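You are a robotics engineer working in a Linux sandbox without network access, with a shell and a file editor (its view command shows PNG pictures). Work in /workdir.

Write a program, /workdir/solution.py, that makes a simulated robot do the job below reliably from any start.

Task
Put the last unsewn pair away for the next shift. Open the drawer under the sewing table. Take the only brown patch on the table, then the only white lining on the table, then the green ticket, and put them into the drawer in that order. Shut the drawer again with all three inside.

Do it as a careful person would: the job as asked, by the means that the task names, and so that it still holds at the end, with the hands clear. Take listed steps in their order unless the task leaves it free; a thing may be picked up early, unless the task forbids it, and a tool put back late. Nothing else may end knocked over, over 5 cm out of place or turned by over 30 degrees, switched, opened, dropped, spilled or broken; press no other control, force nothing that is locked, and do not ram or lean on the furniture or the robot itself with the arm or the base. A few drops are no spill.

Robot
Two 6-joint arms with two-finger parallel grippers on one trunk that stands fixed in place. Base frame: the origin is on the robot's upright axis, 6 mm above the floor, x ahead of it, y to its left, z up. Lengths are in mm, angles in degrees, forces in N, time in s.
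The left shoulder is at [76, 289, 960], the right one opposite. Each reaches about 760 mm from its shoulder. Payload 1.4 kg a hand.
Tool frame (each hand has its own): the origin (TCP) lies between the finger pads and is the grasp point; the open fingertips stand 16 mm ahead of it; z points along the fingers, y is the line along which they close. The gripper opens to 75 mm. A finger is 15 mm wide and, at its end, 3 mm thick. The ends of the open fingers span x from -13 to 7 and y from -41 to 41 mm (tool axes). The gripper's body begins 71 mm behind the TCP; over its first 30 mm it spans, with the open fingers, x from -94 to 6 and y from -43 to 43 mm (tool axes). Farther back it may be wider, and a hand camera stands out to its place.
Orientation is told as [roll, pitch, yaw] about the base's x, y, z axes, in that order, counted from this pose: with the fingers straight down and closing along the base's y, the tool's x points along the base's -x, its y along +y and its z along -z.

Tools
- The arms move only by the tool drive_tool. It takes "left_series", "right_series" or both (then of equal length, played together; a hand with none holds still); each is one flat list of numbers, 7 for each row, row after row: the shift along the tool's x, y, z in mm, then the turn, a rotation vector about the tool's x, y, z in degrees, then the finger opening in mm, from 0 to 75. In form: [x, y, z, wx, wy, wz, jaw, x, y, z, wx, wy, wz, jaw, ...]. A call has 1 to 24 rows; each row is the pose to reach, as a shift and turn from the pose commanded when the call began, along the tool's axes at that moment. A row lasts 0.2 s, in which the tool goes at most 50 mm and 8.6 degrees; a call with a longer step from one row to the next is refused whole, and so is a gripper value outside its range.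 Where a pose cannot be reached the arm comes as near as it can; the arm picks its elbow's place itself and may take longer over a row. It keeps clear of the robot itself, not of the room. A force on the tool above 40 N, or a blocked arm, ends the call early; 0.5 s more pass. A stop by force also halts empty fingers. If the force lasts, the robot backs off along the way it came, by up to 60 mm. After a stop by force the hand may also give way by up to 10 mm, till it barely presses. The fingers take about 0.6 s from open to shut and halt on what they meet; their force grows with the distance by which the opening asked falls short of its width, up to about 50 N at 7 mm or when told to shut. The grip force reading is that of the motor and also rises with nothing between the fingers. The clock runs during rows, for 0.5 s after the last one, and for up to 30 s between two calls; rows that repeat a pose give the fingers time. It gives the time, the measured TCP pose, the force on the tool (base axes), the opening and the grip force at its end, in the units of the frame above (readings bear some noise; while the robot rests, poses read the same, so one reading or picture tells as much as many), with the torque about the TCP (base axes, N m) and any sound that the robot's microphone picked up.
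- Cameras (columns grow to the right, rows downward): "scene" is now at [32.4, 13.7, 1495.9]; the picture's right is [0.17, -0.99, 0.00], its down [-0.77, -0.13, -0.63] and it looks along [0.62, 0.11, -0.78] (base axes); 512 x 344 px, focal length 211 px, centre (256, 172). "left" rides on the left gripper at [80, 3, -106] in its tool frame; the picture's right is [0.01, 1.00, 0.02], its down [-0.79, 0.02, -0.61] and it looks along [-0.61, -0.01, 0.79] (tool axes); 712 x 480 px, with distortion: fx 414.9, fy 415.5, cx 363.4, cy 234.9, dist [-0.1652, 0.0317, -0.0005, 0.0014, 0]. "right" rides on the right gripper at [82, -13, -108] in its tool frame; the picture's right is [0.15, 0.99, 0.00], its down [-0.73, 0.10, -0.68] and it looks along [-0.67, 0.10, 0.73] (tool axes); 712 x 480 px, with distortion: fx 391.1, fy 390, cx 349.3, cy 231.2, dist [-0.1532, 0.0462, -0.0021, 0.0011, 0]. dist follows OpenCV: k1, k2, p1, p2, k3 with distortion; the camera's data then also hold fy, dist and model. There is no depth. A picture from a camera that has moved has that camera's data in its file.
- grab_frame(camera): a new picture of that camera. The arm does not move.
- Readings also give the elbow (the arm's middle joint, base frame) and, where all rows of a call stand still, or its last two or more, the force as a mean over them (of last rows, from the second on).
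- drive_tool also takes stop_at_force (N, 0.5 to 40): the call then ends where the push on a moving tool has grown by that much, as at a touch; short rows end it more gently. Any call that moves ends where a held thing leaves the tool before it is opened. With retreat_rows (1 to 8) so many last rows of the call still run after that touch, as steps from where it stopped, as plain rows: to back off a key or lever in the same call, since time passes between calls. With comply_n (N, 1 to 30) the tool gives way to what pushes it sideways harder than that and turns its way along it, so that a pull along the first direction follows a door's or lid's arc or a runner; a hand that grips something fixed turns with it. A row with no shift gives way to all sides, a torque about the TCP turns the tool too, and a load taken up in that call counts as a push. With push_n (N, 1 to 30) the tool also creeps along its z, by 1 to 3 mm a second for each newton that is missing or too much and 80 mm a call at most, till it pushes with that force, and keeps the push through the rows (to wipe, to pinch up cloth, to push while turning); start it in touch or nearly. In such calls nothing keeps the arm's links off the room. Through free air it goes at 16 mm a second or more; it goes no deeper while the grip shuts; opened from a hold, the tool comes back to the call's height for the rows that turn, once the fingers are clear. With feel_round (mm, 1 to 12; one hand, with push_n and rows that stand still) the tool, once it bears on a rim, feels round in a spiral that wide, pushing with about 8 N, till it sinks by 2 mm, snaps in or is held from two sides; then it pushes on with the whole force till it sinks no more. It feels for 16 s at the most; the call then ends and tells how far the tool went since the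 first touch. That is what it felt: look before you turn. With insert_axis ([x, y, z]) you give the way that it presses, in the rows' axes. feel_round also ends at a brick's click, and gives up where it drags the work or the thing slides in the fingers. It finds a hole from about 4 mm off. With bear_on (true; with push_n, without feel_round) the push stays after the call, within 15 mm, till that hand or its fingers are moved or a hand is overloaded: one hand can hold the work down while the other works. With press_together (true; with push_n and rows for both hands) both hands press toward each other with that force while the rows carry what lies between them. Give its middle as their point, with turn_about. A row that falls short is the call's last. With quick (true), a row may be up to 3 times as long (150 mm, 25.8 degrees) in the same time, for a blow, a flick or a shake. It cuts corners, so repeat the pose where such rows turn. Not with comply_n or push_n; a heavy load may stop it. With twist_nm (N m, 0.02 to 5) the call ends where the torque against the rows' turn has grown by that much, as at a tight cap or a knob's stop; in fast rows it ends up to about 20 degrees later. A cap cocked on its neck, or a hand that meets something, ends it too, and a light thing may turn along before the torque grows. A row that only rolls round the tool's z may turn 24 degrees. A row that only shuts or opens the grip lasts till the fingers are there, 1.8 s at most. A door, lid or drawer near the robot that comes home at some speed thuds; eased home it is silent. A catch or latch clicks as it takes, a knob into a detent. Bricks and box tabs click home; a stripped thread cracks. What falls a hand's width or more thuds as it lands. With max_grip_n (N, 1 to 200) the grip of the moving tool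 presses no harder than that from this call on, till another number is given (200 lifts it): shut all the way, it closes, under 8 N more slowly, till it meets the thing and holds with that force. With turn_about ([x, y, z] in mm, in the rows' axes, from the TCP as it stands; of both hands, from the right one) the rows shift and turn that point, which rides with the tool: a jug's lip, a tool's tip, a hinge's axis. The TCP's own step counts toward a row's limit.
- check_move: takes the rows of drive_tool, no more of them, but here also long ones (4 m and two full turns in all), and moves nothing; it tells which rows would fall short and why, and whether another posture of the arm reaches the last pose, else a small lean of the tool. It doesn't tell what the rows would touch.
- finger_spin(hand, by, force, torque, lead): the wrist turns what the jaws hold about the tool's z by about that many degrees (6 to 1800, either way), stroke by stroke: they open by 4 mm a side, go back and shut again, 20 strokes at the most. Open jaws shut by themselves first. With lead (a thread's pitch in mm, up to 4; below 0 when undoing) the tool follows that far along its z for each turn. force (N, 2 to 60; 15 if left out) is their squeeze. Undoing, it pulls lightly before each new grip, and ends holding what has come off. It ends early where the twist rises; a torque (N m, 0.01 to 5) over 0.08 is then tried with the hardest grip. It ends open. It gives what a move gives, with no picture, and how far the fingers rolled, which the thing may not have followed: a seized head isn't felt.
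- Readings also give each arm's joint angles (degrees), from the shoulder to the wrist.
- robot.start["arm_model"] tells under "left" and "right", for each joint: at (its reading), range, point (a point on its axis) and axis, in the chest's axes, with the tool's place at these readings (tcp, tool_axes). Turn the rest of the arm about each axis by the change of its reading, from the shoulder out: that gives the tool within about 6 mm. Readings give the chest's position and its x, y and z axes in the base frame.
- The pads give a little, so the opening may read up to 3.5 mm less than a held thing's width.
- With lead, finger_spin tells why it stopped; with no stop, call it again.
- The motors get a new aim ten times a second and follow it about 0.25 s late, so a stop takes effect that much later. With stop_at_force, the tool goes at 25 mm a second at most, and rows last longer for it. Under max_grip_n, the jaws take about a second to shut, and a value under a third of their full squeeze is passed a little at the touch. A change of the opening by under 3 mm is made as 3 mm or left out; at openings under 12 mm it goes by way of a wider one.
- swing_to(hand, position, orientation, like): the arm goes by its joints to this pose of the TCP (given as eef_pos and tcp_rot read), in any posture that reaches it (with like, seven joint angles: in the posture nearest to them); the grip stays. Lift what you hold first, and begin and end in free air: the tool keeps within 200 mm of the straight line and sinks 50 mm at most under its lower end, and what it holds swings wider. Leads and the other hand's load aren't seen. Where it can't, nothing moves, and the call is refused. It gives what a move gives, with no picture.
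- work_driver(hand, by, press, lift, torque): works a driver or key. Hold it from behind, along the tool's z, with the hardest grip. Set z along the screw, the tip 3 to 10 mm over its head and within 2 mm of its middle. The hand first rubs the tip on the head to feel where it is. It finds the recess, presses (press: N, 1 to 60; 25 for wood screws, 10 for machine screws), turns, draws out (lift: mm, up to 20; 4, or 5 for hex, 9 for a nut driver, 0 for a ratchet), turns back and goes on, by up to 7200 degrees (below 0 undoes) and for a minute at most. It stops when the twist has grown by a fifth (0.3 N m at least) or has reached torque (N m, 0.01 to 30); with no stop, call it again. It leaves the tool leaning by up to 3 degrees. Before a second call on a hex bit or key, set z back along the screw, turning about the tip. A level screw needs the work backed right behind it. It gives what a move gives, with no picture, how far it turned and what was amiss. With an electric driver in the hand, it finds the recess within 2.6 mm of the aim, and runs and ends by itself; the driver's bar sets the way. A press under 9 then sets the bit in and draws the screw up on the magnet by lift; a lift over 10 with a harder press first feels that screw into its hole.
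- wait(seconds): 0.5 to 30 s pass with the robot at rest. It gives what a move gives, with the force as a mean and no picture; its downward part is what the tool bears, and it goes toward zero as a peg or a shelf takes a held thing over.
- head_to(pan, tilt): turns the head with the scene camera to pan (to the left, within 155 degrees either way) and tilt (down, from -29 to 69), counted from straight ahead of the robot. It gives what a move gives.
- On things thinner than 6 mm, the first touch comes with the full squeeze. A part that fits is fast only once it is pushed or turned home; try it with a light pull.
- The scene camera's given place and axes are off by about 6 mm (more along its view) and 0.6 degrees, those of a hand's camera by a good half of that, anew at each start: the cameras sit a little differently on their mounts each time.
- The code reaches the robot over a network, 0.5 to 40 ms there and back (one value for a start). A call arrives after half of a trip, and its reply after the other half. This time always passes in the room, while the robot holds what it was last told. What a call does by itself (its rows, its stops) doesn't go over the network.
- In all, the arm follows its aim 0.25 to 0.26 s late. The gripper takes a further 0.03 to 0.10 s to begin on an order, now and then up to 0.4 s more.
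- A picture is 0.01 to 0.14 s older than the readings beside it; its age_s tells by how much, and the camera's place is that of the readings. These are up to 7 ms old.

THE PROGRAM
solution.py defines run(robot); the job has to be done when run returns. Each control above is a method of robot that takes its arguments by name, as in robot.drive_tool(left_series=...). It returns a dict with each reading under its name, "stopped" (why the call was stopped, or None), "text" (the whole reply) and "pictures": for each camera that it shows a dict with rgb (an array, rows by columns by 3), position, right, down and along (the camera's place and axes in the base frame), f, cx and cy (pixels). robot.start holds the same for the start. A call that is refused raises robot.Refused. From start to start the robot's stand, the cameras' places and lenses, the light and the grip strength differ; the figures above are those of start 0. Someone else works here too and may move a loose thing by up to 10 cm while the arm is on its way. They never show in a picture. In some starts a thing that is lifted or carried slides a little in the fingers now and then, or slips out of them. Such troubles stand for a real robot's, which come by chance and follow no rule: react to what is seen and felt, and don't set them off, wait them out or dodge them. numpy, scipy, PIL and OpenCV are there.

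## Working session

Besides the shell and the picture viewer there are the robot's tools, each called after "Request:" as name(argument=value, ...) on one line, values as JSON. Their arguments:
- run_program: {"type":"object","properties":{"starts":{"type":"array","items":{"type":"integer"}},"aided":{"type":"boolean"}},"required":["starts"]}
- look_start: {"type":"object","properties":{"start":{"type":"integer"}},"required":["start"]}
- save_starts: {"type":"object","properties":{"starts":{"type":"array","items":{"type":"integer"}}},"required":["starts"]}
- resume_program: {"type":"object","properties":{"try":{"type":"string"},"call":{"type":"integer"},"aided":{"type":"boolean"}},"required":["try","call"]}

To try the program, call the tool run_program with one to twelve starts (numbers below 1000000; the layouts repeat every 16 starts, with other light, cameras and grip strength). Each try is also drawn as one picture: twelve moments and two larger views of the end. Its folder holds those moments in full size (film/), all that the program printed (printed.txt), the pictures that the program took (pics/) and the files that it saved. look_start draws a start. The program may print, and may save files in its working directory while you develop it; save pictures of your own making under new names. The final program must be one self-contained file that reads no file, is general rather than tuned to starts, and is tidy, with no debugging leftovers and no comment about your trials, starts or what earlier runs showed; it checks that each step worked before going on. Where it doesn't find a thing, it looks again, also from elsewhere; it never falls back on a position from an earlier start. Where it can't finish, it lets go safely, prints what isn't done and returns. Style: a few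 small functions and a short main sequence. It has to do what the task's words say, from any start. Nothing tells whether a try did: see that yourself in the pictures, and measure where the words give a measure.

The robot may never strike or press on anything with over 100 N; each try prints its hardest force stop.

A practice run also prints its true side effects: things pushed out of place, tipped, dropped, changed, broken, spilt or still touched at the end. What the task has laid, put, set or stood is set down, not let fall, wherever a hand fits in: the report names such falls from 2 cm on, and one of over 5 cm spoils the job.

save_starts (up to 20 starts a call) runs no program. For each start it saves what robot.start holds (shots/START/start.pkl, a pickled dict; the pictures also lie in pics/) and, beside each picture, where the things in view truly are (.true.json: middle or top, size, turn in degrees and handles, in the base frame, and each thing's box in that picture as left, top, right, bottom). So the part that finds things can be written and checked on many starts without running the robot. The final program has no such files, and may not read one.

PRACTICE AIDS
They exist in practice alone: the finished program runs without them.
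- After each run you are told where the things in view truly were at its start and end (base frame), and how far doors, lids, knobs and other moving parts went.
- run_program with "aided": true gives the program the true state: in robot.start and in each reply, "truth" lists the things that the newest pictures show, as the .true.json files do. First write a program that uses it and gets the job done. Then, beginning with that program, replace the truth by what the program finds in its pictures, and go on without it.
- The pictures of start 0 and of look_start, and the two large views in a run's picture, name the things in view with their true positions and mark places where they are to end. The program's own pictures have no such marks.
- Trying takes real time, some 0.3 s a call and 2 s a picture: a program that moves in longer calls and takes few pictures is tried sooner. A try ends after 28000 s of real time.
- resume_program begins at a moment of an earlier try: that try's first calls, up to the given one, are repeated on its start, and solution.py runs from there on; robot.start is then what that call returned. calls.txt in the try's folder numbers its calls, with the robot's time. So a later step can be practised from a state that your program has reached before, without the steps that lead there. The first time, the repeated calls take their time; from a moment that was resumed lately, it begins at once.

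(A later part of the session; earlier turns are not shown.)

View /workdir/dev/m_scene0.png

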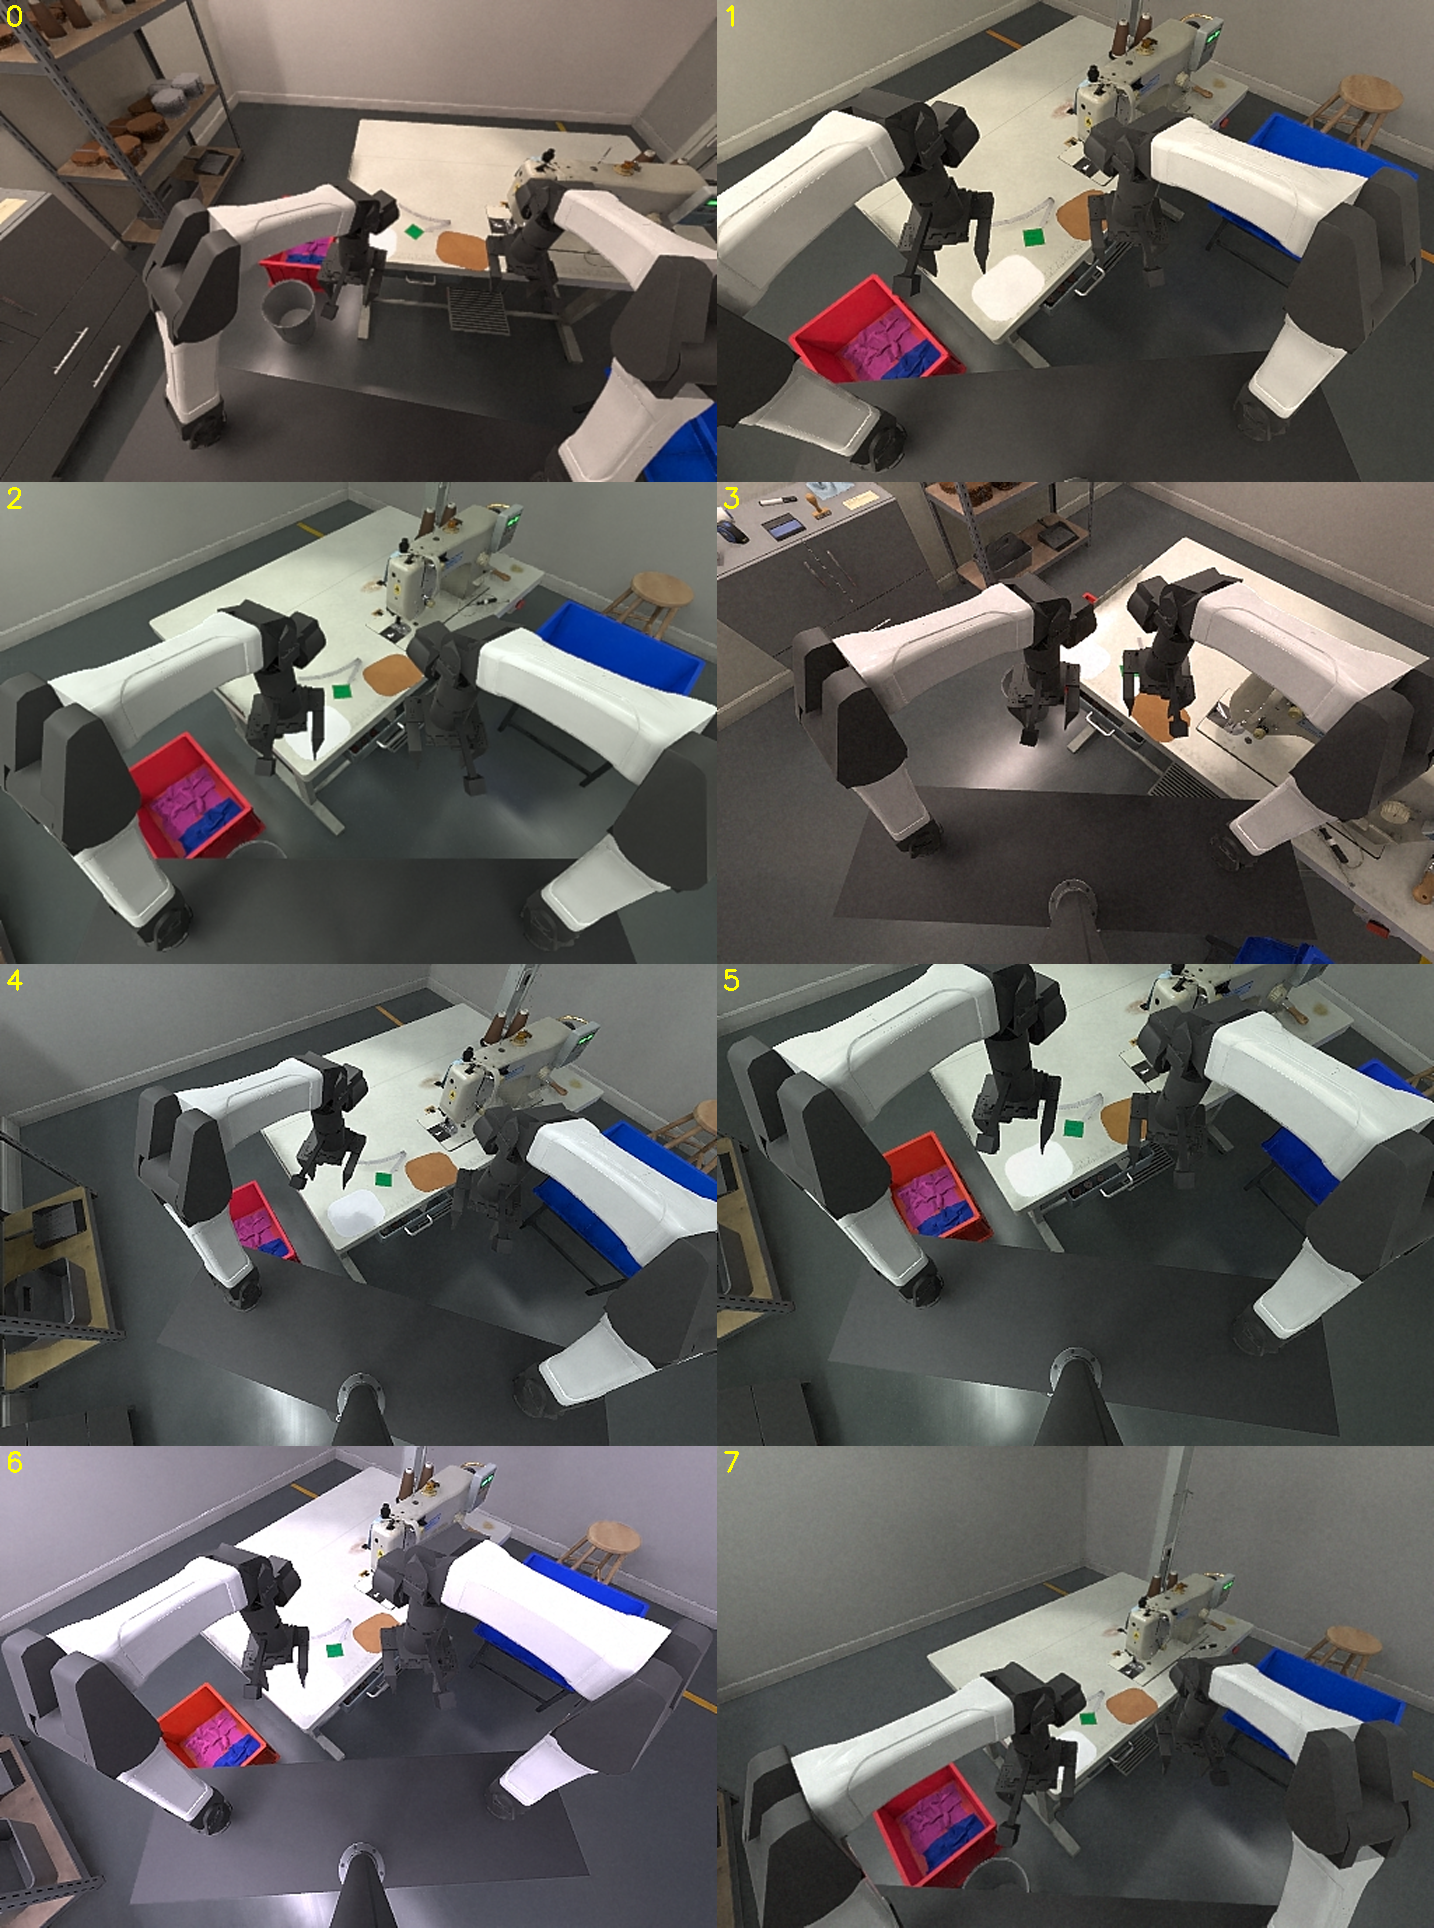

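View /workdir/dev/m_scene1.png

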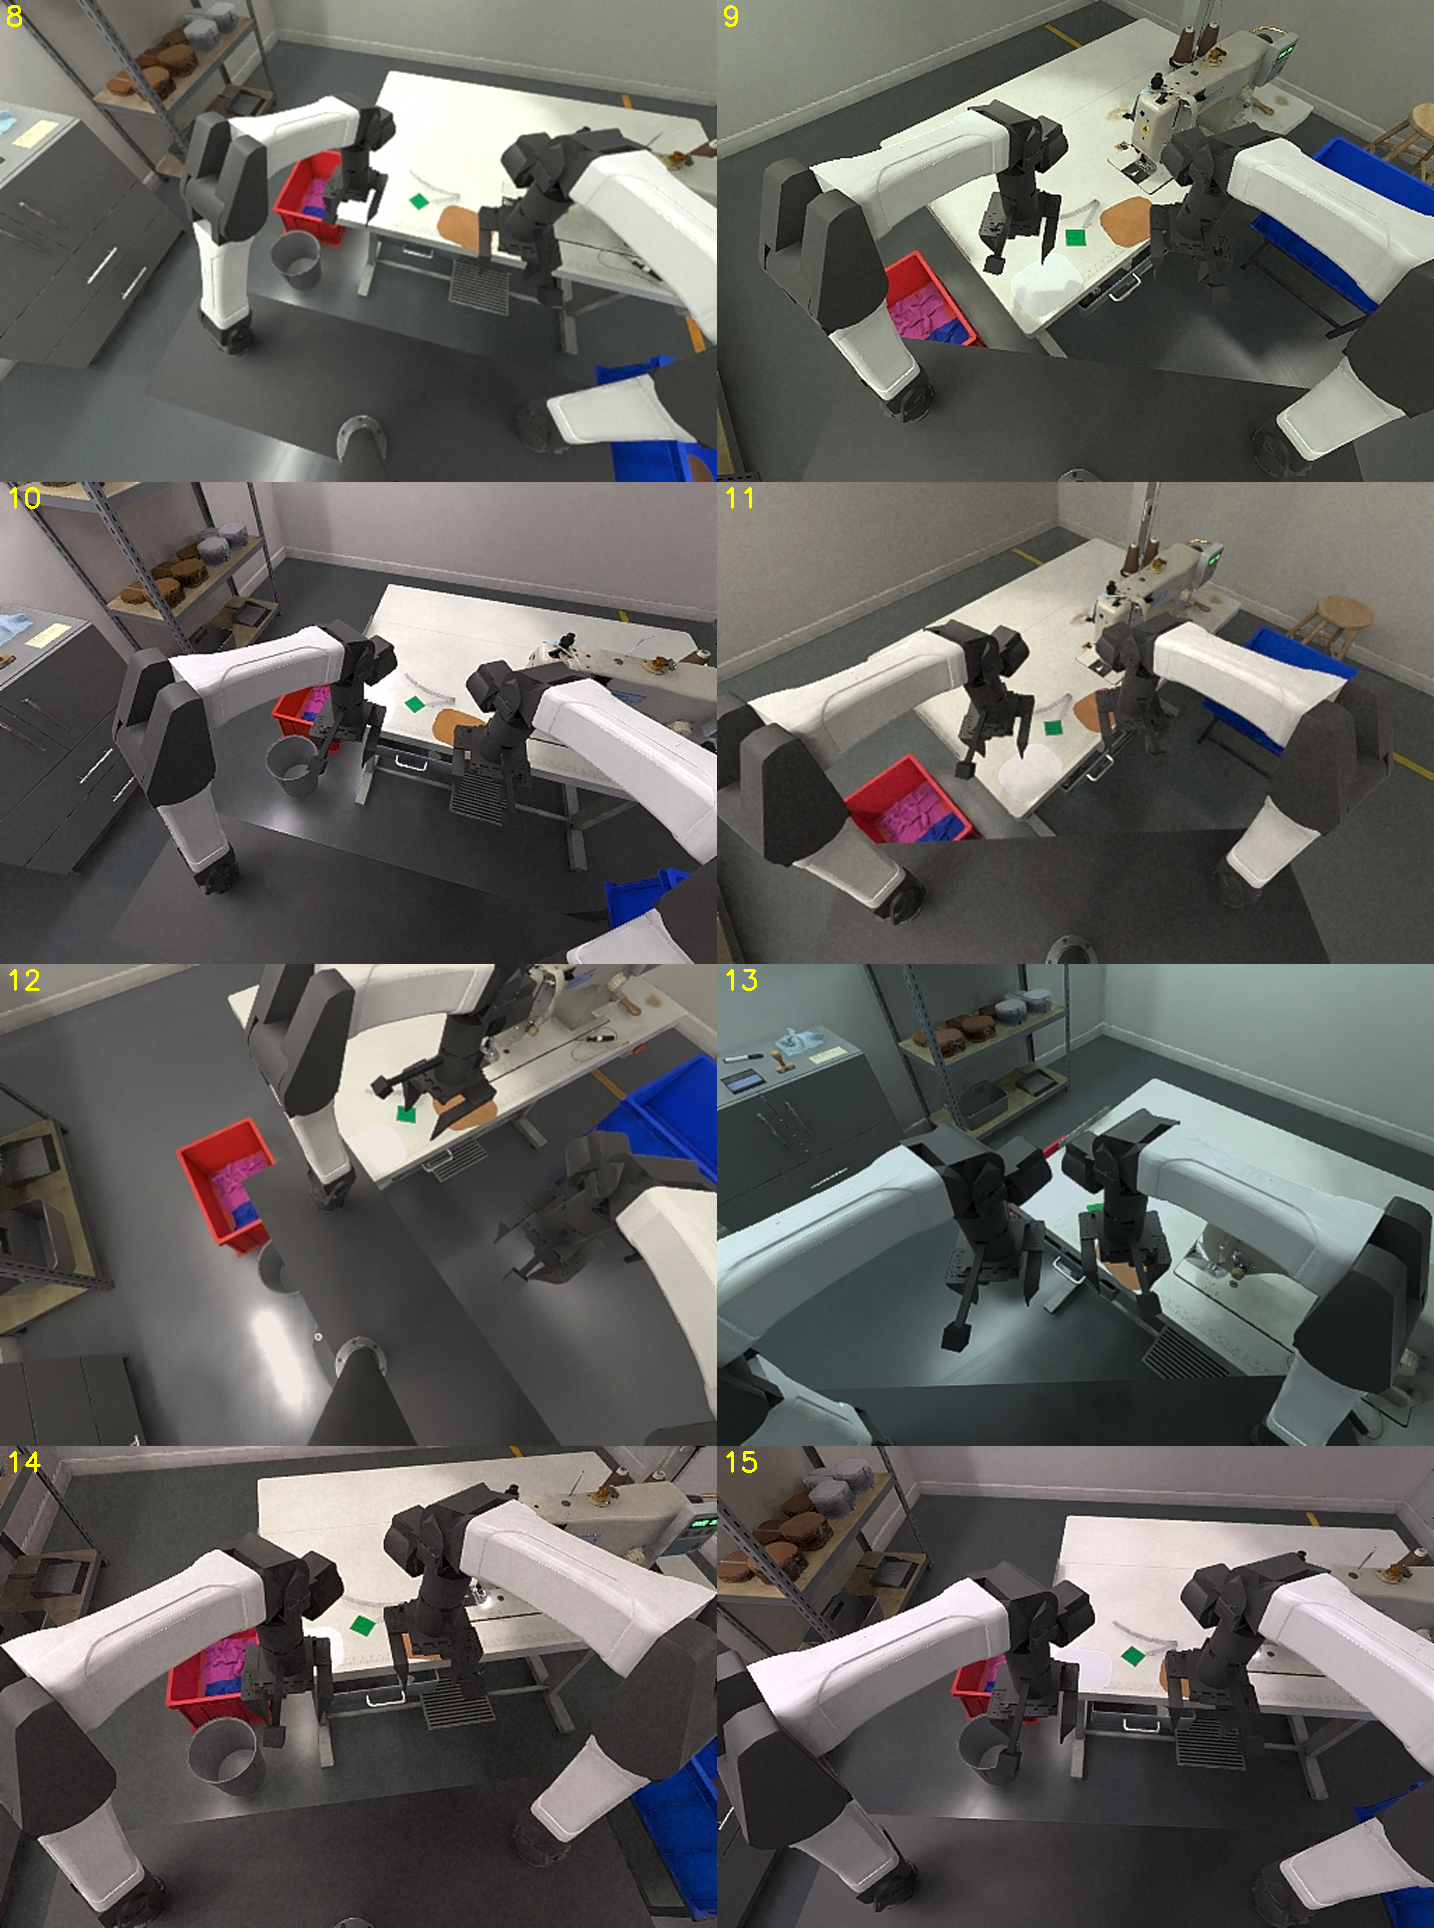

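```bash
cd /workdir; cat > dev/tr.py <<'E'
import json,pickle
for i in range(16):
    s=pickle.load(open(f'shots/{i}/start.pkl','rb'))
    T={}
    for c in ['scene','left','right']:
        for t in json.load(open(f'shots/{i}/pics/000_{c}.true.json'))['things']: T[t['name']]=t
    print(i,s['left_eef_pos'],s['right_eef_pos'],s['head pan, tilt'])
    for n,t in T.items():
        if n=='table drawer': print('   ',n,t['centre'],t['handles'],t['axis'],t['now'],t['shut_open'])
        elif 'corners' in t: print('   ',n,t['centre'],[[int(v) for v in c[:2]] for c in t['corners']],t['top_z'])
        elif n in('needle bar',): print('   ',n,t['centre'])
    print('    ',[n for n in T if 'corners' not in T[n]])
E
python3 dev/tr.py
```

```text
0 [322.7, 84.1, 928.4] [403.5, -261.8, 927.4] [9.9, 51.2]
    table drawer [726.0, -92.0, 659.0] [[547.0, -104.0, 673.0]] [-1.0, -0.06, 0.0] 0.0 [0.0, 230.0]
    brown patch [639.0, -218.0, 755.0] [[699, -151], [592, -144], [575, -278], [687, -292]] 755.0
    white lining [626.0, 72.0, 755.0] [[678, 139], [570, 136], [573, 5], [681, 7]] 755.0
    green bundle ticket [688.0, -63.0, 755.0] [[725, -56], [682, -28], [651, -69], [694, -98]] 755.0
    needle bar [765.0, -380.0, 831.0]
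    grey tie strip [749.0, -102.0, 756.0] [[813, -3], [802, 6], [691, -100], [745, -178]] 771.0
     ['table drawer', 'upper tension knob', 'needle bar', 'bobbin slide plate', 'foot pressure knob', 'presser foot']
1 [289.8, 164.3, 1016.8] [310.6, -115.4, 965.3] [-4.0, 57.8]
    table drawer [531.0, 47.0, 656.0] [[404.0, -79.0, 670.0]] [-0.71, -0.7, 0.0] 38.8 [0.0, 230.0]
    brown patch [576.0, -77.0, 752.0] [[577, 11], [492, -53], [567, -165], [660, -102]] 752.0
    white lining [376.0, 133.0, 752.0] [[372, 218], [292, 145], [380, 47], [460, 120]] 752.0
    green bundle ticket [511.0, 72.0, 752.0] [[535, 101], [484, 94], [488, 42], [539, 49]] 752.0
    grey tie strip [583.0, 82.0, 753.0] [[566, 198], [553, 198], [538, 45], [630, 22]] 768.0
     ['table drawer', 'silver bobbin', 'white tailor chalk', 'thread take-up lever']
2 [311.8, 114.1, 971.5] [296.9, -151.4, 970.5] [-0.2, 56.0]
    table drawer [656.0, 17.0, 661.0] [[531.0, -110.0, 675.0]] [-0.7, -0.71, 0.0] 40.1 [0.0, 230.0]
    brown patch [704.0, -106.0, 758.0] [[704, -17], [619, -82], [696, -193], [789, -129]] 758.0
    white lining [501.0, 102.0, 757.0] [[496, 186], [416, 113], [506, 16], [585, 90]] 757.0
    green bundle ticket [637.0, 43.0, 757.0] [[660, 72], [609, 65], [614, 13], [665, 21]] 757.0
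     ['table drawer', 'silver bobbin', 'gold bobbin']
3 [265.1, 60.5, 982.5] [299.7, -143.7, 980.9] [2.6, 63.6]
    table drawer [538.0, -169.0, 672.0] [[402.0, -53.0, 686.0]] [-0.76, 0.65, 0.0] 33.2 [0.0, 230.0]
    brown patch [414.0, -221.0, 768.0] [[503, -215], [432, -135], [326, -219], [396, -307]] 768.0
    white lining [606.0, -4.0, 768.0] [[691, 7], [611, 81], [522, -15], [601, -89]] 768.0
    green bundle ticket [557.0, -144.0, 768.0] [[588, -165], [577, -114], [526, -123], [537, -173]] 768.0
    grey tie strip [574.0, -215.0, 769.0] [[688, -188], [687, -174], [533, -173], [518, -266]] 784.0
     ['table drawer', 'upper tension knob', 'main tension knob', 'white tailor chalk', 'bobbin slide plate', 'presser foot', 'silver bobbin', 'feed dog', 'gold bobbin']
4 [338.9, 202.1, 964.7] [309.8, -125.6, 965.2] [17.7, 60.7]
    table drawer [547.0, 79.0, 655.0] [[431.0, -58.0, 669.0]] [-0.64, -0.76, 0.0] 37.9 [0.0, 230.0]
    brown patch [602.0, -41.0, 751.0] [[595, 47], [516, -24], [601, -129], [688, -58]] 752.0
    white lining [384.0, 149.0, 751.0] [[372, 234], [299, 154], [395, 65], [469, 145]] 751.0
    green bundle ticket [524.0, 101.0, 751.0] [[544, 133], [494, 121], [503, 70], [553, 82]] 751.0
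    grey tie strip [595.0, 118.0, 753.0] [[567, 232], [553, 231], [553, 77], [647, 63]] 768.0
     ['table drawer', 'silver bobbin', 'white tailor chalk']
5 [302.8, 136.4, 1008.7] [316.9, -101.0, 973.6] [7.7, 67.3]
    table drawer [538.0, 49.0, 664.0] [[400.0, -65.0, 678.0]] [-0.77, -0.64, 0.0] 44.5 [0.0, 230.0]
    brown patch [576.0, -75.0, 760.0] [[585, 14], [494, -43], [559, -161], [658, -107]] 760.0
    white lining [395.0, 152.0, 760.0] [[398, 237], [312, 171], [391, 66], [478, 132]] 760.0
    green bundle ticket [524.0, 79.0, 760.0] [[550, 107], [499, 104], [498, 52], [550, 55]] 760.0
    grey tie strip [597.0, 84.0, 761.0] [[590, 201], [576, 202], [549, 51], [638, 20]] 776.0
     ['table drawer', 'silver bobbin', 'white tailor chalk', 'gold bobbin', 'thread take-up lever', 'upper tension knob']
6 [301.1, 140.7, 982.9] [248.9, -109.6, 1028.4] [-3.2, 62.2]
    table drawer [556.0, 31.0, 672.0] [[429.0, -95.0, 686.0]] [-0.71, -0.71, 0.0] 36.3 [0.0, 230.0]
    brown patch [599.0, -95.0, 769.0] [[600, -6], [515, -71], [591, -183], [684, -119]] 769.0
    white lining [398.0, 114.0, 769.0] [[394, 199], [314, 126], [402, 29], [483, 102]] 769.0
    green bundle ticket [534.0, 54.0, 769.0] [[557, 83], [506, 76], [510, 24], [561, 32]] 769.0
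    grey tie strip [606.0, 65.0, 770.0] [[588, 181], [574, 181], [561, 28], [653, 5]] 785.0
     ['table drawer', 'silver bobbin']
7 [259.5, 81.8, 1006.5] [380.6, -212.4, 941.3] [2.5, 44.3]
    table drawer [708.0, -6.0, 673.0] [[582.0, -134.0, 687.0]] [-0.7, -0.71, 0.0] 0.0 [0.0, 230.0]
    brown patch [728.0, -158.0, 770.0] [[727, -69], [643, -134], [720, -245], [812, -181]] 770.0
    white lining [524.0, 49.0, 769.0] [[519, 134], [440, 60], [529, -37], [609, 38]] 770.0
    green bundle ticket [660.0, -10.0, 769.0] [[683, 20], [632, 12], [637, -39], [688, -32]] 769.0
    grey tie strip [732.0, 2.0, 771.0] [[713, 118], [699, 117], [687, -36], [780, -57]] 786.0
     ['table drawer']
8 [369.3, 136.1, 936.9] [284.3, -174.8, 1002.8] [15.1, 60.0]
    table drawer [636.0, -51.0, 668.0] [[457.0, -49.0, 682.0]] [-1.0, 0.01, 0.0] 0.0 [0.0, 230.0]
    brown patch [541.0, -170.0, 765.0] [[605, -108], [499, -92], [472, -225], [582, -247]] 765.0
    white lining [549.0, 120.0, 764.0] [[606, 183], [498, 189], [491, 57], [599, 52]] 765.0
    green bundle ticket [601.0, -19.0, 764.0] [[638, -15], [597, 17], [563, -23], [604, -54]] 764.0
    grey tie strip [659.0, -62.0, 766.0] [[729, 32], [719, 41], [601, -56], [649, -138]] 781.0
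    needle bar [654.0, -341.0, 840.0]
     ['table drawer', 'upper tension knob', 'thread take-up lever', 'foot pressure knob', 'needle bar']
9 [303.4, 138.5, 967.5] [304.2, -134.3, 967.1] [7.0, 58.3]
    table drawer [512.0, 48.0, 657.0] [[390.0, -83.0, 671.0]] [-0.68, -0.73, 0.0] 37.6 [0.0, 230.0]
    brown patch [561.0, -75.0, 754.0] [[558, 14], [476, -54], [556, -163], [647, -96]] 754.0
    white lining [352.0, 126.0, 753.0] [[344, 210], [267, 134], [360, 41], [437, 117]] 754.0
    green bundle ticket [490.0, 71.0, 753.0] [[512, 102], [461, 92], [468, 41], [518, 50]] 753.0
    grey tie strip [561.0, 85.0, 755.0] [[539, 200], [525, 199], [518, 46], [611, 27]] 770.0
     ['table drawer', 'silver bobbin', 'white tailor chalk']
10 [308.2, 124.4, 965.4] [302.9, -137.2, 964.8] [15.4, 53.9]
    table drawer [661.0, -28.0, 655.0] [[482.0, -23.0, 669.0]] [-1.0, 0.03, 0.0] 39.0 [0.0, 230.0]
    brown patch [603.0, -147.0, 752.0] [[668, -86], [562, -69], [533, -201], [643, -225]] 752.0
    white lining [616.0, 143.0, 751.0] [[675, 204], [567, 212], [557, 81], [665, 73]] 751.0
    green bundle ticket [666.0, 3.0, 751.0] [[703, 7], [663, 39], [628, 0], [669, -32]] 751.0
     ['table drawer', 'silver bobbin', 'upper tension knob', 'white tailor chalk', 'main tension knob', 'gold bobbin']
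11 [302.5, 134.9, 968.5] [305.8, -129.4, 968.9] [-2.7, 57.0]
    table drawer [513.0, 12.0, 659.0] [[385.0, -112.0, 673.0]] [-0.72, -0.7, 0.0] 37.7 [0.0, 230.0]
    brown patch [556.0, -113.0, 756.0] [[558, -24], [472, -88], [547, -200], [641, -138]] 756.0
    white lining [358.0, 98.0, 756.0] [[354, 183], [274, 111], [361, 13], [442, 86]] 756.0
    green bundle ticket [493.0, 37.0, 755.0] [[516, 66], [465, 59], [469, 7], [520, 14]] 755.0
    grey tie strip [565.0, 47.0, 757.0] [[548, 163], [535, 163], [519, 10], [611, -14]] 772.0
     ['table drawer', 'silver bobbin', 'white tailor chalk']
12 [264.5, 293.7, 986.2] [271.8, 7.2, 928.1] [57.7, 68.8]
    table drawer [409.0, 478.0, 659.0] [[404.0, 299.0, 673.0]] [-0.03, -1.0, 0.0] 0.0 [0.0, 230.0]
    brown patch [526.0, 380.0, 755.0] [[466, 445], [448, 340], [580, 311], [604, 420]] 756.0
    white lining [237.0, 393.0, 755.0] [[175, 452], [167, 344], [298, 334], [306, 443]] 755.0
    green bundle ticket [376.0, 443.0, 755.0] [[373, 480], [341, 440], [380, 406], [412, 446]] 755.0
    grey tie strip [421.0, 500.0, 756.0] [[329, 573], [319, 563], [414, 442], [496, 489]] 771.0
     ['table drawer']
13 [247.4, 112.9, 1021.7] [261.6, -75.2, 1009.4] [-1.4, 51.0]
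    table drawer [589.0, -104.0, 668.0] [[456.0, 17.0, 682.0]] [-0.74, 0.67, 0.0] 25.3 [0.0, 230.0]
    brown patch [457.0, -146.0, 764.0] [[546, -143], [477, -61], [369, -142], [437, -232]] 765.0
    white lining [656.0, 65.0, 764.0] [[740, 73], [663, 150], [571, 57], [648, -20]] 764.0
    green bundle ticket [602.0, -73.0, 764.0] [[633, -95], [623, -45], [572, -51], [582, -102]] 764.0
    needle bar [428.0, -349.0, 840.0]
    grey tie strip [617.0, -145.0, 766.0] [[732, -121], [731, -108], [577, -101], [559, -195]] 781.0
     ['table drawer', 'main tension knob', 'needle bar', 'presser foot', 'bobbin slide plate', 'feed dog', 'white tailor chalk', 'silver bobbin']
14 [269.9, 46.3, 978.6] [293.5, -159.4, 1003.2] [-7.9, 59.3]
    table drawer [603.0, -137.0, 668.0] [[424.0, -141.0, 682.0]] [-1.0, -0.03, 0.0] 43.0 [0.0, 230.0]
    brown patch [555.0, -258.0, 764.0] [[616, -194], [510, -182], [488, -316], [599, -334]] 765.0
    white lining [552.0, 32.0, 764.0] [[607, 97], [499, 98], [497, -33], [605, -35]] 764.0
    green bundle ticket [609.0, -105.0, 764.0] [[646, -99], [604, -70], [572, -110], [614, -140]] 764.0
    grey tie strip [669.0, -146.0, 765.0] [[736, -50], [726, -41], [611, -142], [662, -222]] 780.0
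     ['table drawer', 'silver bobbin', 'white tailor chalk', 'gold bobbin', 'thread take-up lever', 'upper tension knob']
15 [261.3, 82.1, 1003.7] [283.2, -176.5, 1005.2] [2.3, 56.3]
    table drawer [616.0, -157.0, 663.0] [[437.0, -150.0, 677.0]] [-1.0, 0.04, 0.0] 41.0 [0.0, 230.0]
    brown patch [558.0, -275.0, 760.0] [[624, -215], [519, -196], [488, -328], [597, -354]] 760.0
    white lining [575.0, 15.0, 759.0] [[635, 75], [527, 85], [516, -46], [624, -56]] 759.0
    green bundle ticket [623.0, -126.0, 759.0] [[661, -123], [621, -90], [586, -129], [626, -161]] 759.0
     ['table drawer', 'silver bobbin', 'white tailor chalk', 'thread take-up lever', 'gold bobbin', 'upper tension knob']
```

```bash
cd /workdir; cat > dev/tr2.py <<'E'
import json,pickle,numpy as np
np.set_printoptions(precision=0,suppress=True)
for i in range(16):
    T={}
    for c in ['scene','left','right']:
        for t in json.load(open(f'shots/{i}/pics/000_{c}.true.json'))['things']: T[t['name']]=t
    d=T['table drawer']; h=np.array(d['handles'][0]); c=np.array(d['centre'])
    u=(c-h);u[2]=0;u/=np.linalg.norm(u); v=np.cross([0,0,1],u)
    o=h+u*d['now']; R=np.array([u,v,[0,0,1]])
    f=lambda p:R@(np.array(p)-o)
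    print(i,'yaw %.1f'%np.degrees(np.arctan2(u[1],u[0])),'base',f([0,0,0]),'L',f([60,300,960]),'R',f([60,-300,960]), 'open',d['now'])
    if i in(0,1,3,5,13):
      for n,t in T.items():
        print('    ',n,f(t['centre']) if 'centre' in t else t, [f(c)[:2] for c in t.get('own_corners',[])] if i==3 else '', {k:t[k] for k in t if k in('size','turn')})
E
python3 dev/tr2.py
```

```text
0 yaw 3.8 base [-539.  140. -673.] L [-459.  436.  287.] R [-499. -163.  287.] open 0.0
     table drawer [179.   0. -14.]  {}
     brown patch [  84. -120.   82.]  {}
     white lining [ 91. 170.  82.]  {}
     green bundle ticket [143.  31.  82.]  {}
     upper tension knob [ 126. -340.  306.]  {}
     needle bar [ 199. -290.  158.]  {}
     bobbin slide plate [ 200. -250.   82.]  {}
     foot pressure knob [ 221. -287.  353.]  {}
     presser foot [ 211. -290.  123.]  {}
     grey tie strip [202. -12.  83.]  {}
1 yaw 44.8 base [-270.  341. -670.] L [-16. 511. 290.] R [-439.   85.  290.] open 38.8
     table drawer [140.   0. -14.]  {}
     brown patch [  85. -120.   82.]  {}
     white lining [ 91. 170.  82.]  {}
     green bundle ticket [144.  32.  82.]  {}
     silver bobbin [ 27. 100. -21.]  {'size': [24.0, 24.0, 11.0]}
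     white tailor chalk [ 36. -70. -23.]  {'size': [43.0, 48.0, 7.0]}
     grey tie strip [202. -12.  83.]  {}
     thread take-up lever [ 150. -300.  314.]  {}
2 yaw 45.5 base [-334.  456. -675.] L [-78. 623. 285.] R [-506.  202.  285.] open 40.1
3 yaw -40.5 base [-373. -221. -686.] L [-522.   47.  274.] R [-133. -410.  274.] open 33.2
     table drawer [146.   0. -14.] [] {}
     brown patch [  85. -120.   82.] [array([ 43., -43.]), array([  17., -176.]), array([ 127., -197.]), array([153., -64.])] {}
     white lining [ 90. 170.  82.] [array([ 39., 238.]), array([ 33., 107.]), array([147., 108.]), array([148., 233.])] {}
     green bundle ticket [144.  31.  82.] [array([140.,  67.]), array([107.,  27.]), array([147.,  -4.]), array([181.,  35.])] {}
     upper tension knob [ 126. -340.  306.] [] {}
     main tension knob [ 130. -335.  191.] [] {}
     white tailor chalk [ 41. -69. -23.] [] {'size': [43.0, 48.0, 7.0]}
     bobbin slide plate [ 200. -250.   82.] [] {}
     grey tie strip [203. -12.  83.] [array([144.,  -6.]), array([262.,  93.]), array([272.,  83.]), array([157.,  -1.])] {}
     presser foot [ 212. -290.  123.] [] {}
     silver bobbin [ 32. 100. -21.] [] {'size': [24.0, 24.0, 11.0]}
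     feed dog [ 200. -290.   80.] [] {}
     gold bobbin [ 78. 100. -21.] [] {'size': [24.0, 24.0, 11.0]}
4 yaw 49.7 base [-272.  366. -669.] L [ -4. 514. 291.] R [-462.  127.  291.] open 37.9
5 yaw 39.6 base [-311.  305. -678.] L [-74. 498. 282.] R [-456.   35.  282.] open 44.5
     table drawer [134.   0. -14.]  {}
     brown patch [  85. -120.   82.]  {}
     white lining [ 90. 170.  82.]  {}
     green bundle ticket [143.  32.  82.]  {}
     silver bobbin [ 20. 101. -21.]  {'size': [24.0, 24.0, 11.0]}
     white tailor chalk [ 30. -70. -23.]  {'size': [43.0, 48.0, 7.0]}
     gold bobbin [ 65. 100. -21.]  {'size': [24.0, 24.0, 11.0]}
     grey tie strip [202. -11.  83.]  {}
     thread take-up lever [ 152. -300.  313.]  {}
     upper tension knob [ 126. -340.  306.]  {}
6 yaw 44.8 base [-274.  370. -686.] L [-20. 540. 274.] R [-443.  114.  274.] open 36.3
7 yaw 45.5 base [-313.  509. -687.] L [-57. 676. 273.] R [-484.  256.  273.] open 0.0
8 yaw -0.6 base [-458.   44. -682.] L [-401.  345.  278.] R [-394. -255.  278.] open 0.0
9 yaw 47.0 base [-243.  342. -671.] L [ 18. 503. 289.] R [-421.   94.  289.] open 37.6
10 yaw -1.6 base [-521.   10. -669.] L [-470.  311.  291.] R [-453. -289.  291.] open 39.0
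11 yaw 44.1 base [-236.  348. -673.] L [ 16. 522. 287.] R [-402.   91.  287.] open 37.7
12 yaw 88.4 base [-310.  395. -673.] L [ -9. 344. 287.] R [-608.  327.  287.] open 0.0
13 yaw -42.3 base [-351. -319. -682.] L [-509.  -57.  278.] R [-105. -501.  278.] open 25.3
     table drawer [155.  -0. -14.]  {}
     brown patch [  85. -120.   82.]  {}
     white lining [ 90. 170.  82.]  {}
     green bundle ticket [143.  32.  82.]  {}
     main tension knob [ 132. -334.  191.]  {}
     needle bar [ 200. -290.  158.]  {}
     presser foot [ 212. -290.  123.]  {}
     bobbin slide plate [ 200. -249.   83.]  {}
     feed dog [ 200. -290.   80.]  {}
     white tailor chalk [ 50. -69. -23.]  {'size': [43.0, 48.0, 7.0]}
     grey tie strip [203. -11.  84.]  {}
     silver bobbin [ 40.  20. -21.]  {'size': [24.0, 24.0, 11.0]}
14 yaw 1.3 base [-464.  150. -682.] L [-397.  449.  278.] R [-410. -151.  278.] open 43.0
15 yaw -2.2 base [-484.  133. -677.] L [-435.  435.  283.] R [-412. -165.  283.] open 41.0
```

View /workdir/dev/m_right0.png

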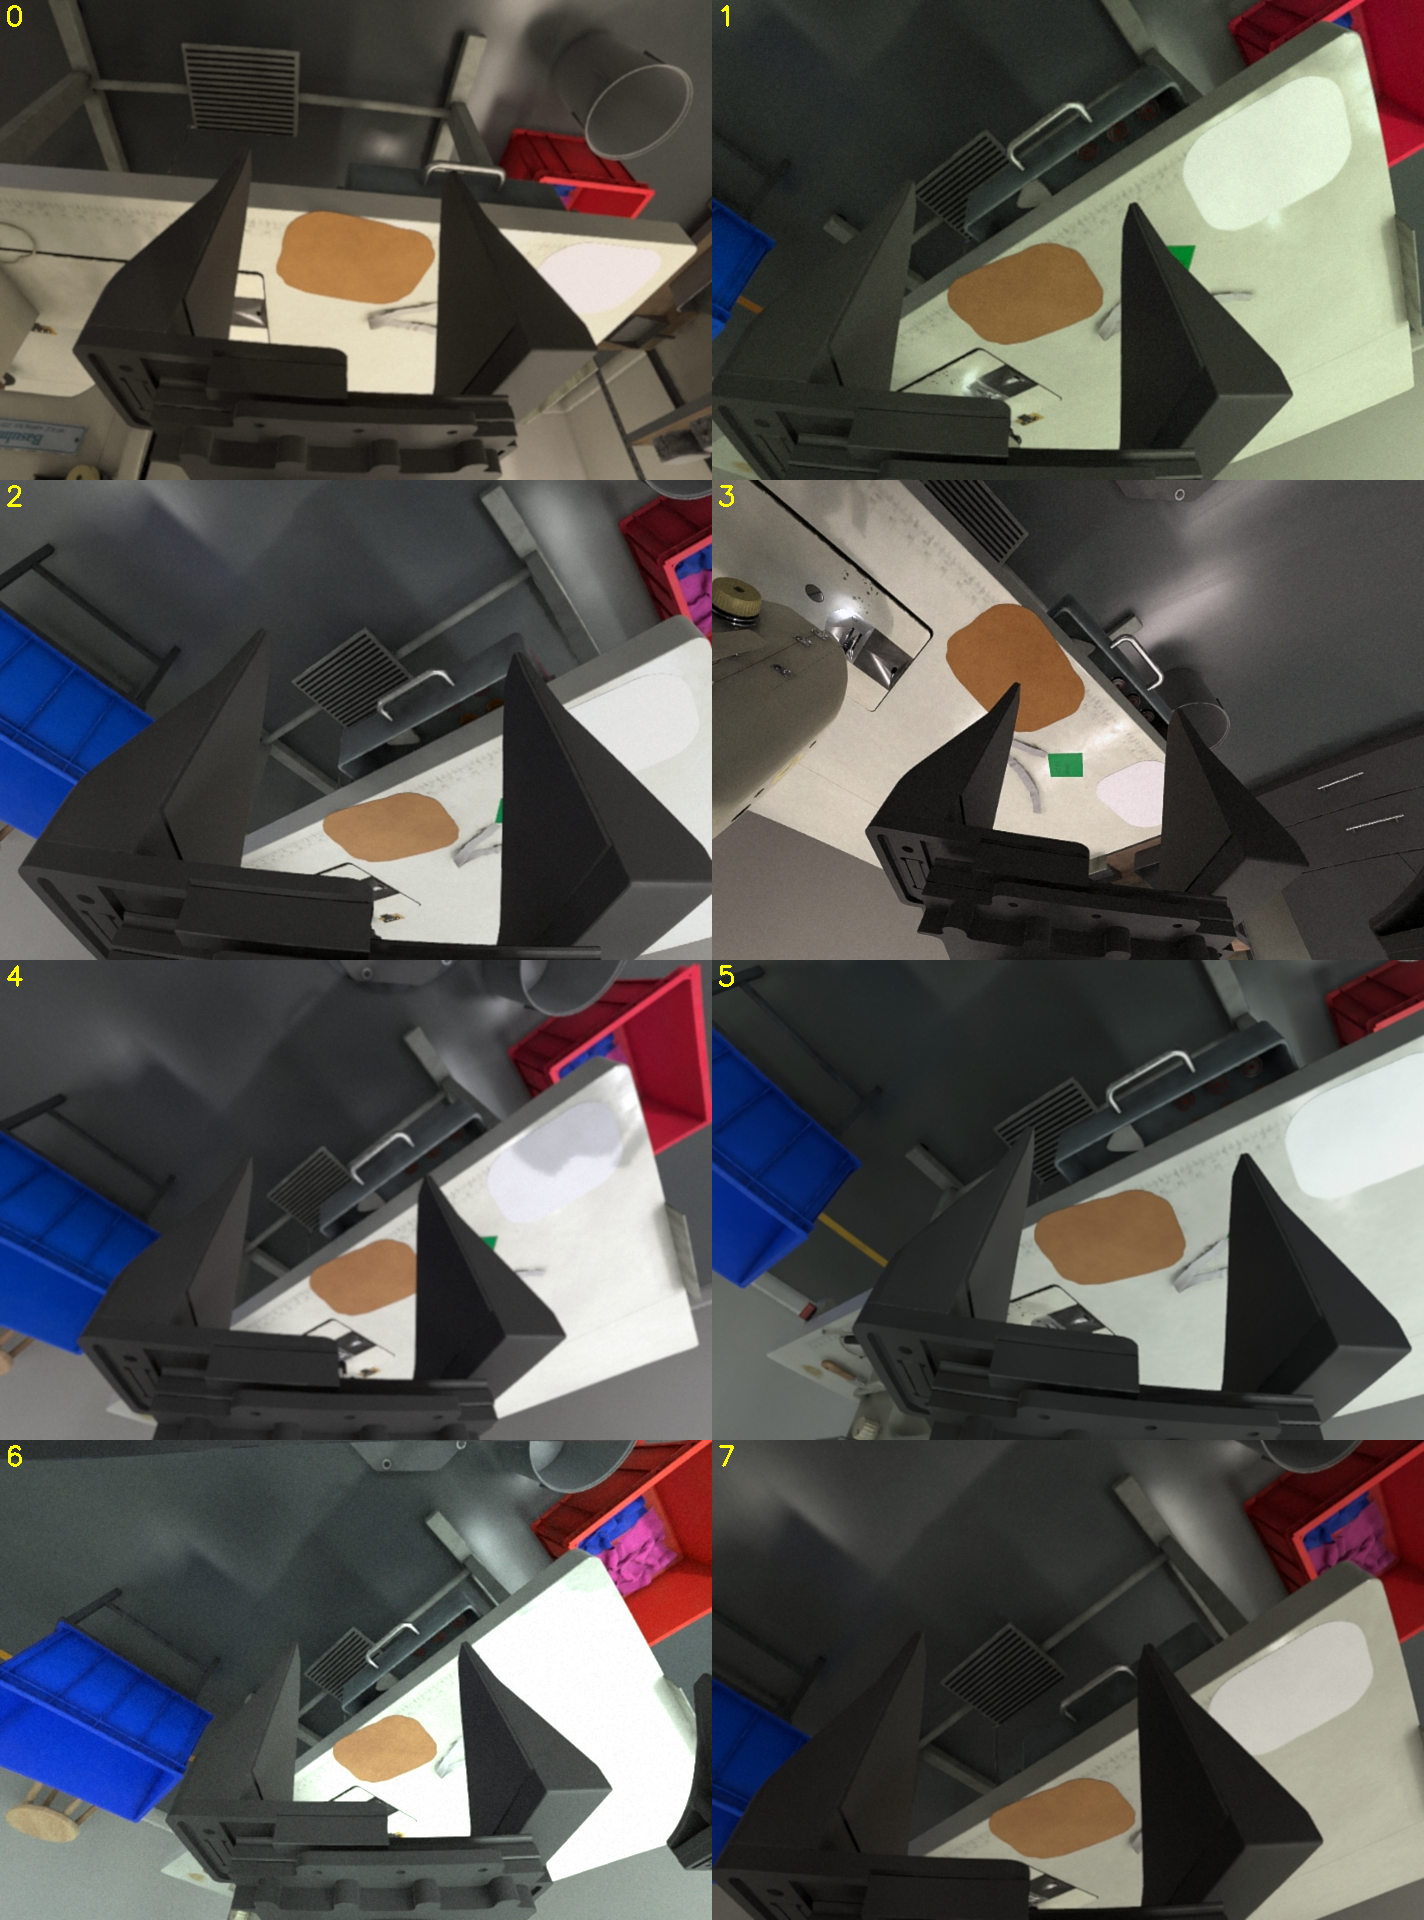

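```bash
cd /workdir; cat > dev/lib.py <<'E'
import numpy as np, cv2, pickle, time
from scipy.spatial.transform import Rotation as Rot
np.set_printoptions(precision=1,suppress=True,linewidth=200)
R0=np.diag([-1.,1.,-1.]); UP=np.array([0,0,1.])
def unit(v): v=np.asarray(v,float); return v/np.linalg.norm(v)
def rpy2R(a): return Rot.from_euler('xyz',a,degrees=True).as_matrix()@R0
def R2rpy(R): return Rot.from_matrix(R@R0).as_euler('xyz',degrees=True)
def rv(v): return Rot.from_rotvec(v,degrees=True).as_matrix()
def torv(R): return Rot.from_matrix(R).as_rotvec(degrees=True)
def frame(z,y):
    z=unit(z); y=unit(y-z*np.dot(y,z)); return np.column_stack([np.cross(y,z),y,z])
class Kin:
    def __init__(s,start,side):
        m=start['arm_model'][side]; C=np.array(start['chest axes']).T; c=np.array(start['chest position'])
        s.idx=[i for i,r in enumerate(m['range']) if r[1]>r[0]]
        s.at=np.array(m['at'])[s.idx]; s.rng=np.array(m['range'])[s.idx]
        s.pt=np.array(m['point'])[s.idx]@C.T+c; s.ax=np.array(m['axis'])[s.idx]@C.T
        s.ax/=np.linalg.norm(s.ax,axis=1)[:,None]
        s.p=C@np.array(m['tcp'])+c; s.R=Rot.from_matrix(C@np.array(m['tool_axes']).T).as_matrix()
    def fk(s,q):
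        R=np.eye(3); t=np.zeros(3); P=[];A=[]
        for i in range(6):
            P.append(R@s.pt[i]+t); A.append(R@s.ax[i])
            r=cv2.Rodrigues(s.ax[i]*np.radians(q[i]-s.at[i]))[0]
            t=t+R@(s.pt[i]-r@s.pt[i]); R=R@r
        return R@s.p+t,R@s.R,np.array(P),np.array(A)
    def ik(s,p,R,q=None,n=40):
        q=s.at.copy() if q is None else np.array(q,float)
        for _ in range(n):
            p1,R1,P,A=s.fk(q)
            e=np.r_[p-p1,200*cv2.Rodrigues(R@R1.T)[0].ravel()]
            err=np.linalg.norm(e)
            if err<0.3: break
            J=np.vstack([np.cross(A,p1-P).T,200*A.T])
            d=np.degrees(np.linalg.solve(J.T@J+(25+err)*np.eye(6),J.T@e))
            d*=min(1,30/np.abs(d).max())
            q=np.clip(q+d,s.rng[:,0],s.rng[:,1])
        return q,err,min((q-s.rng[:,0]).min(),(s.rng[:,1]-q).min())
class Bot:
    def __init__(s,robot):
        s.r=robot; s.last=dict(robot.start); s.n=0; s.truth={}; s.note(robot.start)
    def note(s,rep):
        s.last.update(rep)
        tr=rep.get('truth')
        if tr:
            for t in (tr['things'] if isinstance(tr,dict) else tr): s.truth[t['name']]=t
        return rep
    def pose(s,h): return np.array(s.last[h+'_eef_pos'],float),rpy2R(s.last[h+'_tcp_rot'])
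    def show(s,h,tag=''):
        l=s.last
        print(tag,'t',l['clock'],h,l[h+'_eef_pos'],l[h+'_tcp_rot'],'F',l[h+'_force'],'w',l[h+'_gripper_width'],l[h+'_finger_force'],'q',l[h+'_joint angles'],l['stopped'] or '',l.get('sound',''))
    def rows(s,h,rows,**k):
        s.last.pop('sound',None)
        return s.note(s.r.drive_tool(**{h+'_series':[float(x) for x in np.ravel(rows)]},**k))
    def rel(s,h,d=(0,0,0),w=(0,0,0),jaw=75,step=40,astep=7,hold=0,**k):
        p,R=s.pose(h); d=np.array(d,float); w=np.array(w,float)
        n=max(1,int(np.ceil(max(np.linalg.norm(d)/step,np.linalg.norm(w)/astep))))
        parts=int(np.ceil(n/(24-hold))); m=int(np.ceil(n/parts))
        for j in range(parts):
            p,R=s.pose(h)
            rows=[np.r_[R.T@d*(i+1)/m/parts,R.T@w*(i+1)/m/parts,jaw] for i in range(m)]
            rep=s.rows(h,rows+[rows[-1]]*hold,**k)
            if rep['stopped']: break
        return rep
    def go(s,h,p,R,jaw=75,fix=1,**k):
        for i in range(1+fix):
            p0,R1=s.pose(h)
            rep=s.rel(h,np.array(p)-p0,torv(R@R1.T),jaw,**k)
            if rep['stopped']: break
        return rep
    def pic(s,cam,tag=''):
        rep=s.note(s.r.grab_frame(camera=cam)); s.n+=1
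        pickle.dump(dict(s.last,pictures=rep['pictures'],alltruth=s.truth),open(f'f{s.n:02d}_{cam}{tag}.pkl','wb'))
        return rep['pictures'][cam]
def table_frame(T):
    d=T['table drawer']; h=np.array(d['handles'][0]); c=np.array(d['centre'])
    u=(c-h);u[2]=0;u=unit(u); v=np.cross(UP,u)
    return h+u*d['now'],u,v
E
cat > dev/e1.py <<'E'
def run(robot):
    b=Bot(robot)
    print(type(robot.start['truth']), [x for x in dir(robot) if not x.startswith('_')])
    o,u,v=table_frame(b.truth)
    rep=b.rel('left',[0,100,60]); print(rep['text']); print({k:(v_ if k not in('pictures','text','truth') else (list(v_) if k=='pictures' else '')) for k,v_ in rep.items()})
    b.go('left',[200,420,1050],rpy2R([0,0,30]),fix=0); b.show('left')
    b.go('left',[200,420,1050],rpy2R([0,0,30]),fix=0); b.show('left')
    b.go('right',[200,-420,1050],rpy2R([0,0,-30]),fix=0); b.show('right')
    rep=b.note(robot.head_to(pan=0,tilt=55)); print(rep['text'],list(rep['pictures']))
    b.pic('scene')
    rep=b.note(robot.head_to(pan=10,tilt=40)); b.pic('scene')
    L=np.array(b.truth['white lining']['centre'])
    for hgt in (220,120,60):
        b.go('left',L+UP*hgt,rpy2R([0,0,0]),fix=0); b.show('left')
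        b.go('left',L+UP*hgt,rpy2R([0,0,0]),fix=0); b.show('left'); print(L+UP*hgt)
        b.pic('left')
    b.rel('left',jaw=0); b.show('left'); b.pic('left'); b.pic('scene')
    rep=robot.check_move(left_series=[-400,0,0,0,0,0,0]); print(rep)
    rep=b.rel('left',[0,0,-80],jaw=50,step=5,stop_at_force=5); print(rep['text']); b.pic('left')
    rep=b.rel('left',jaw=50,hold=5,push_n=5); print(rep['text'])
    rep=b.rel('left',jaw=0,hold=5,push_n=5); print(rep['text']); b.pic('left')
    rep=b.rel('left',[0,0,100],jaw=0,step=20); print(rep['text']); b.pic('left'); b.pic('scene')
    print(b.truth['white lining'])
E
cat dev/lib.py dev/e1.py > solution.py
```

```text
(no output)
```

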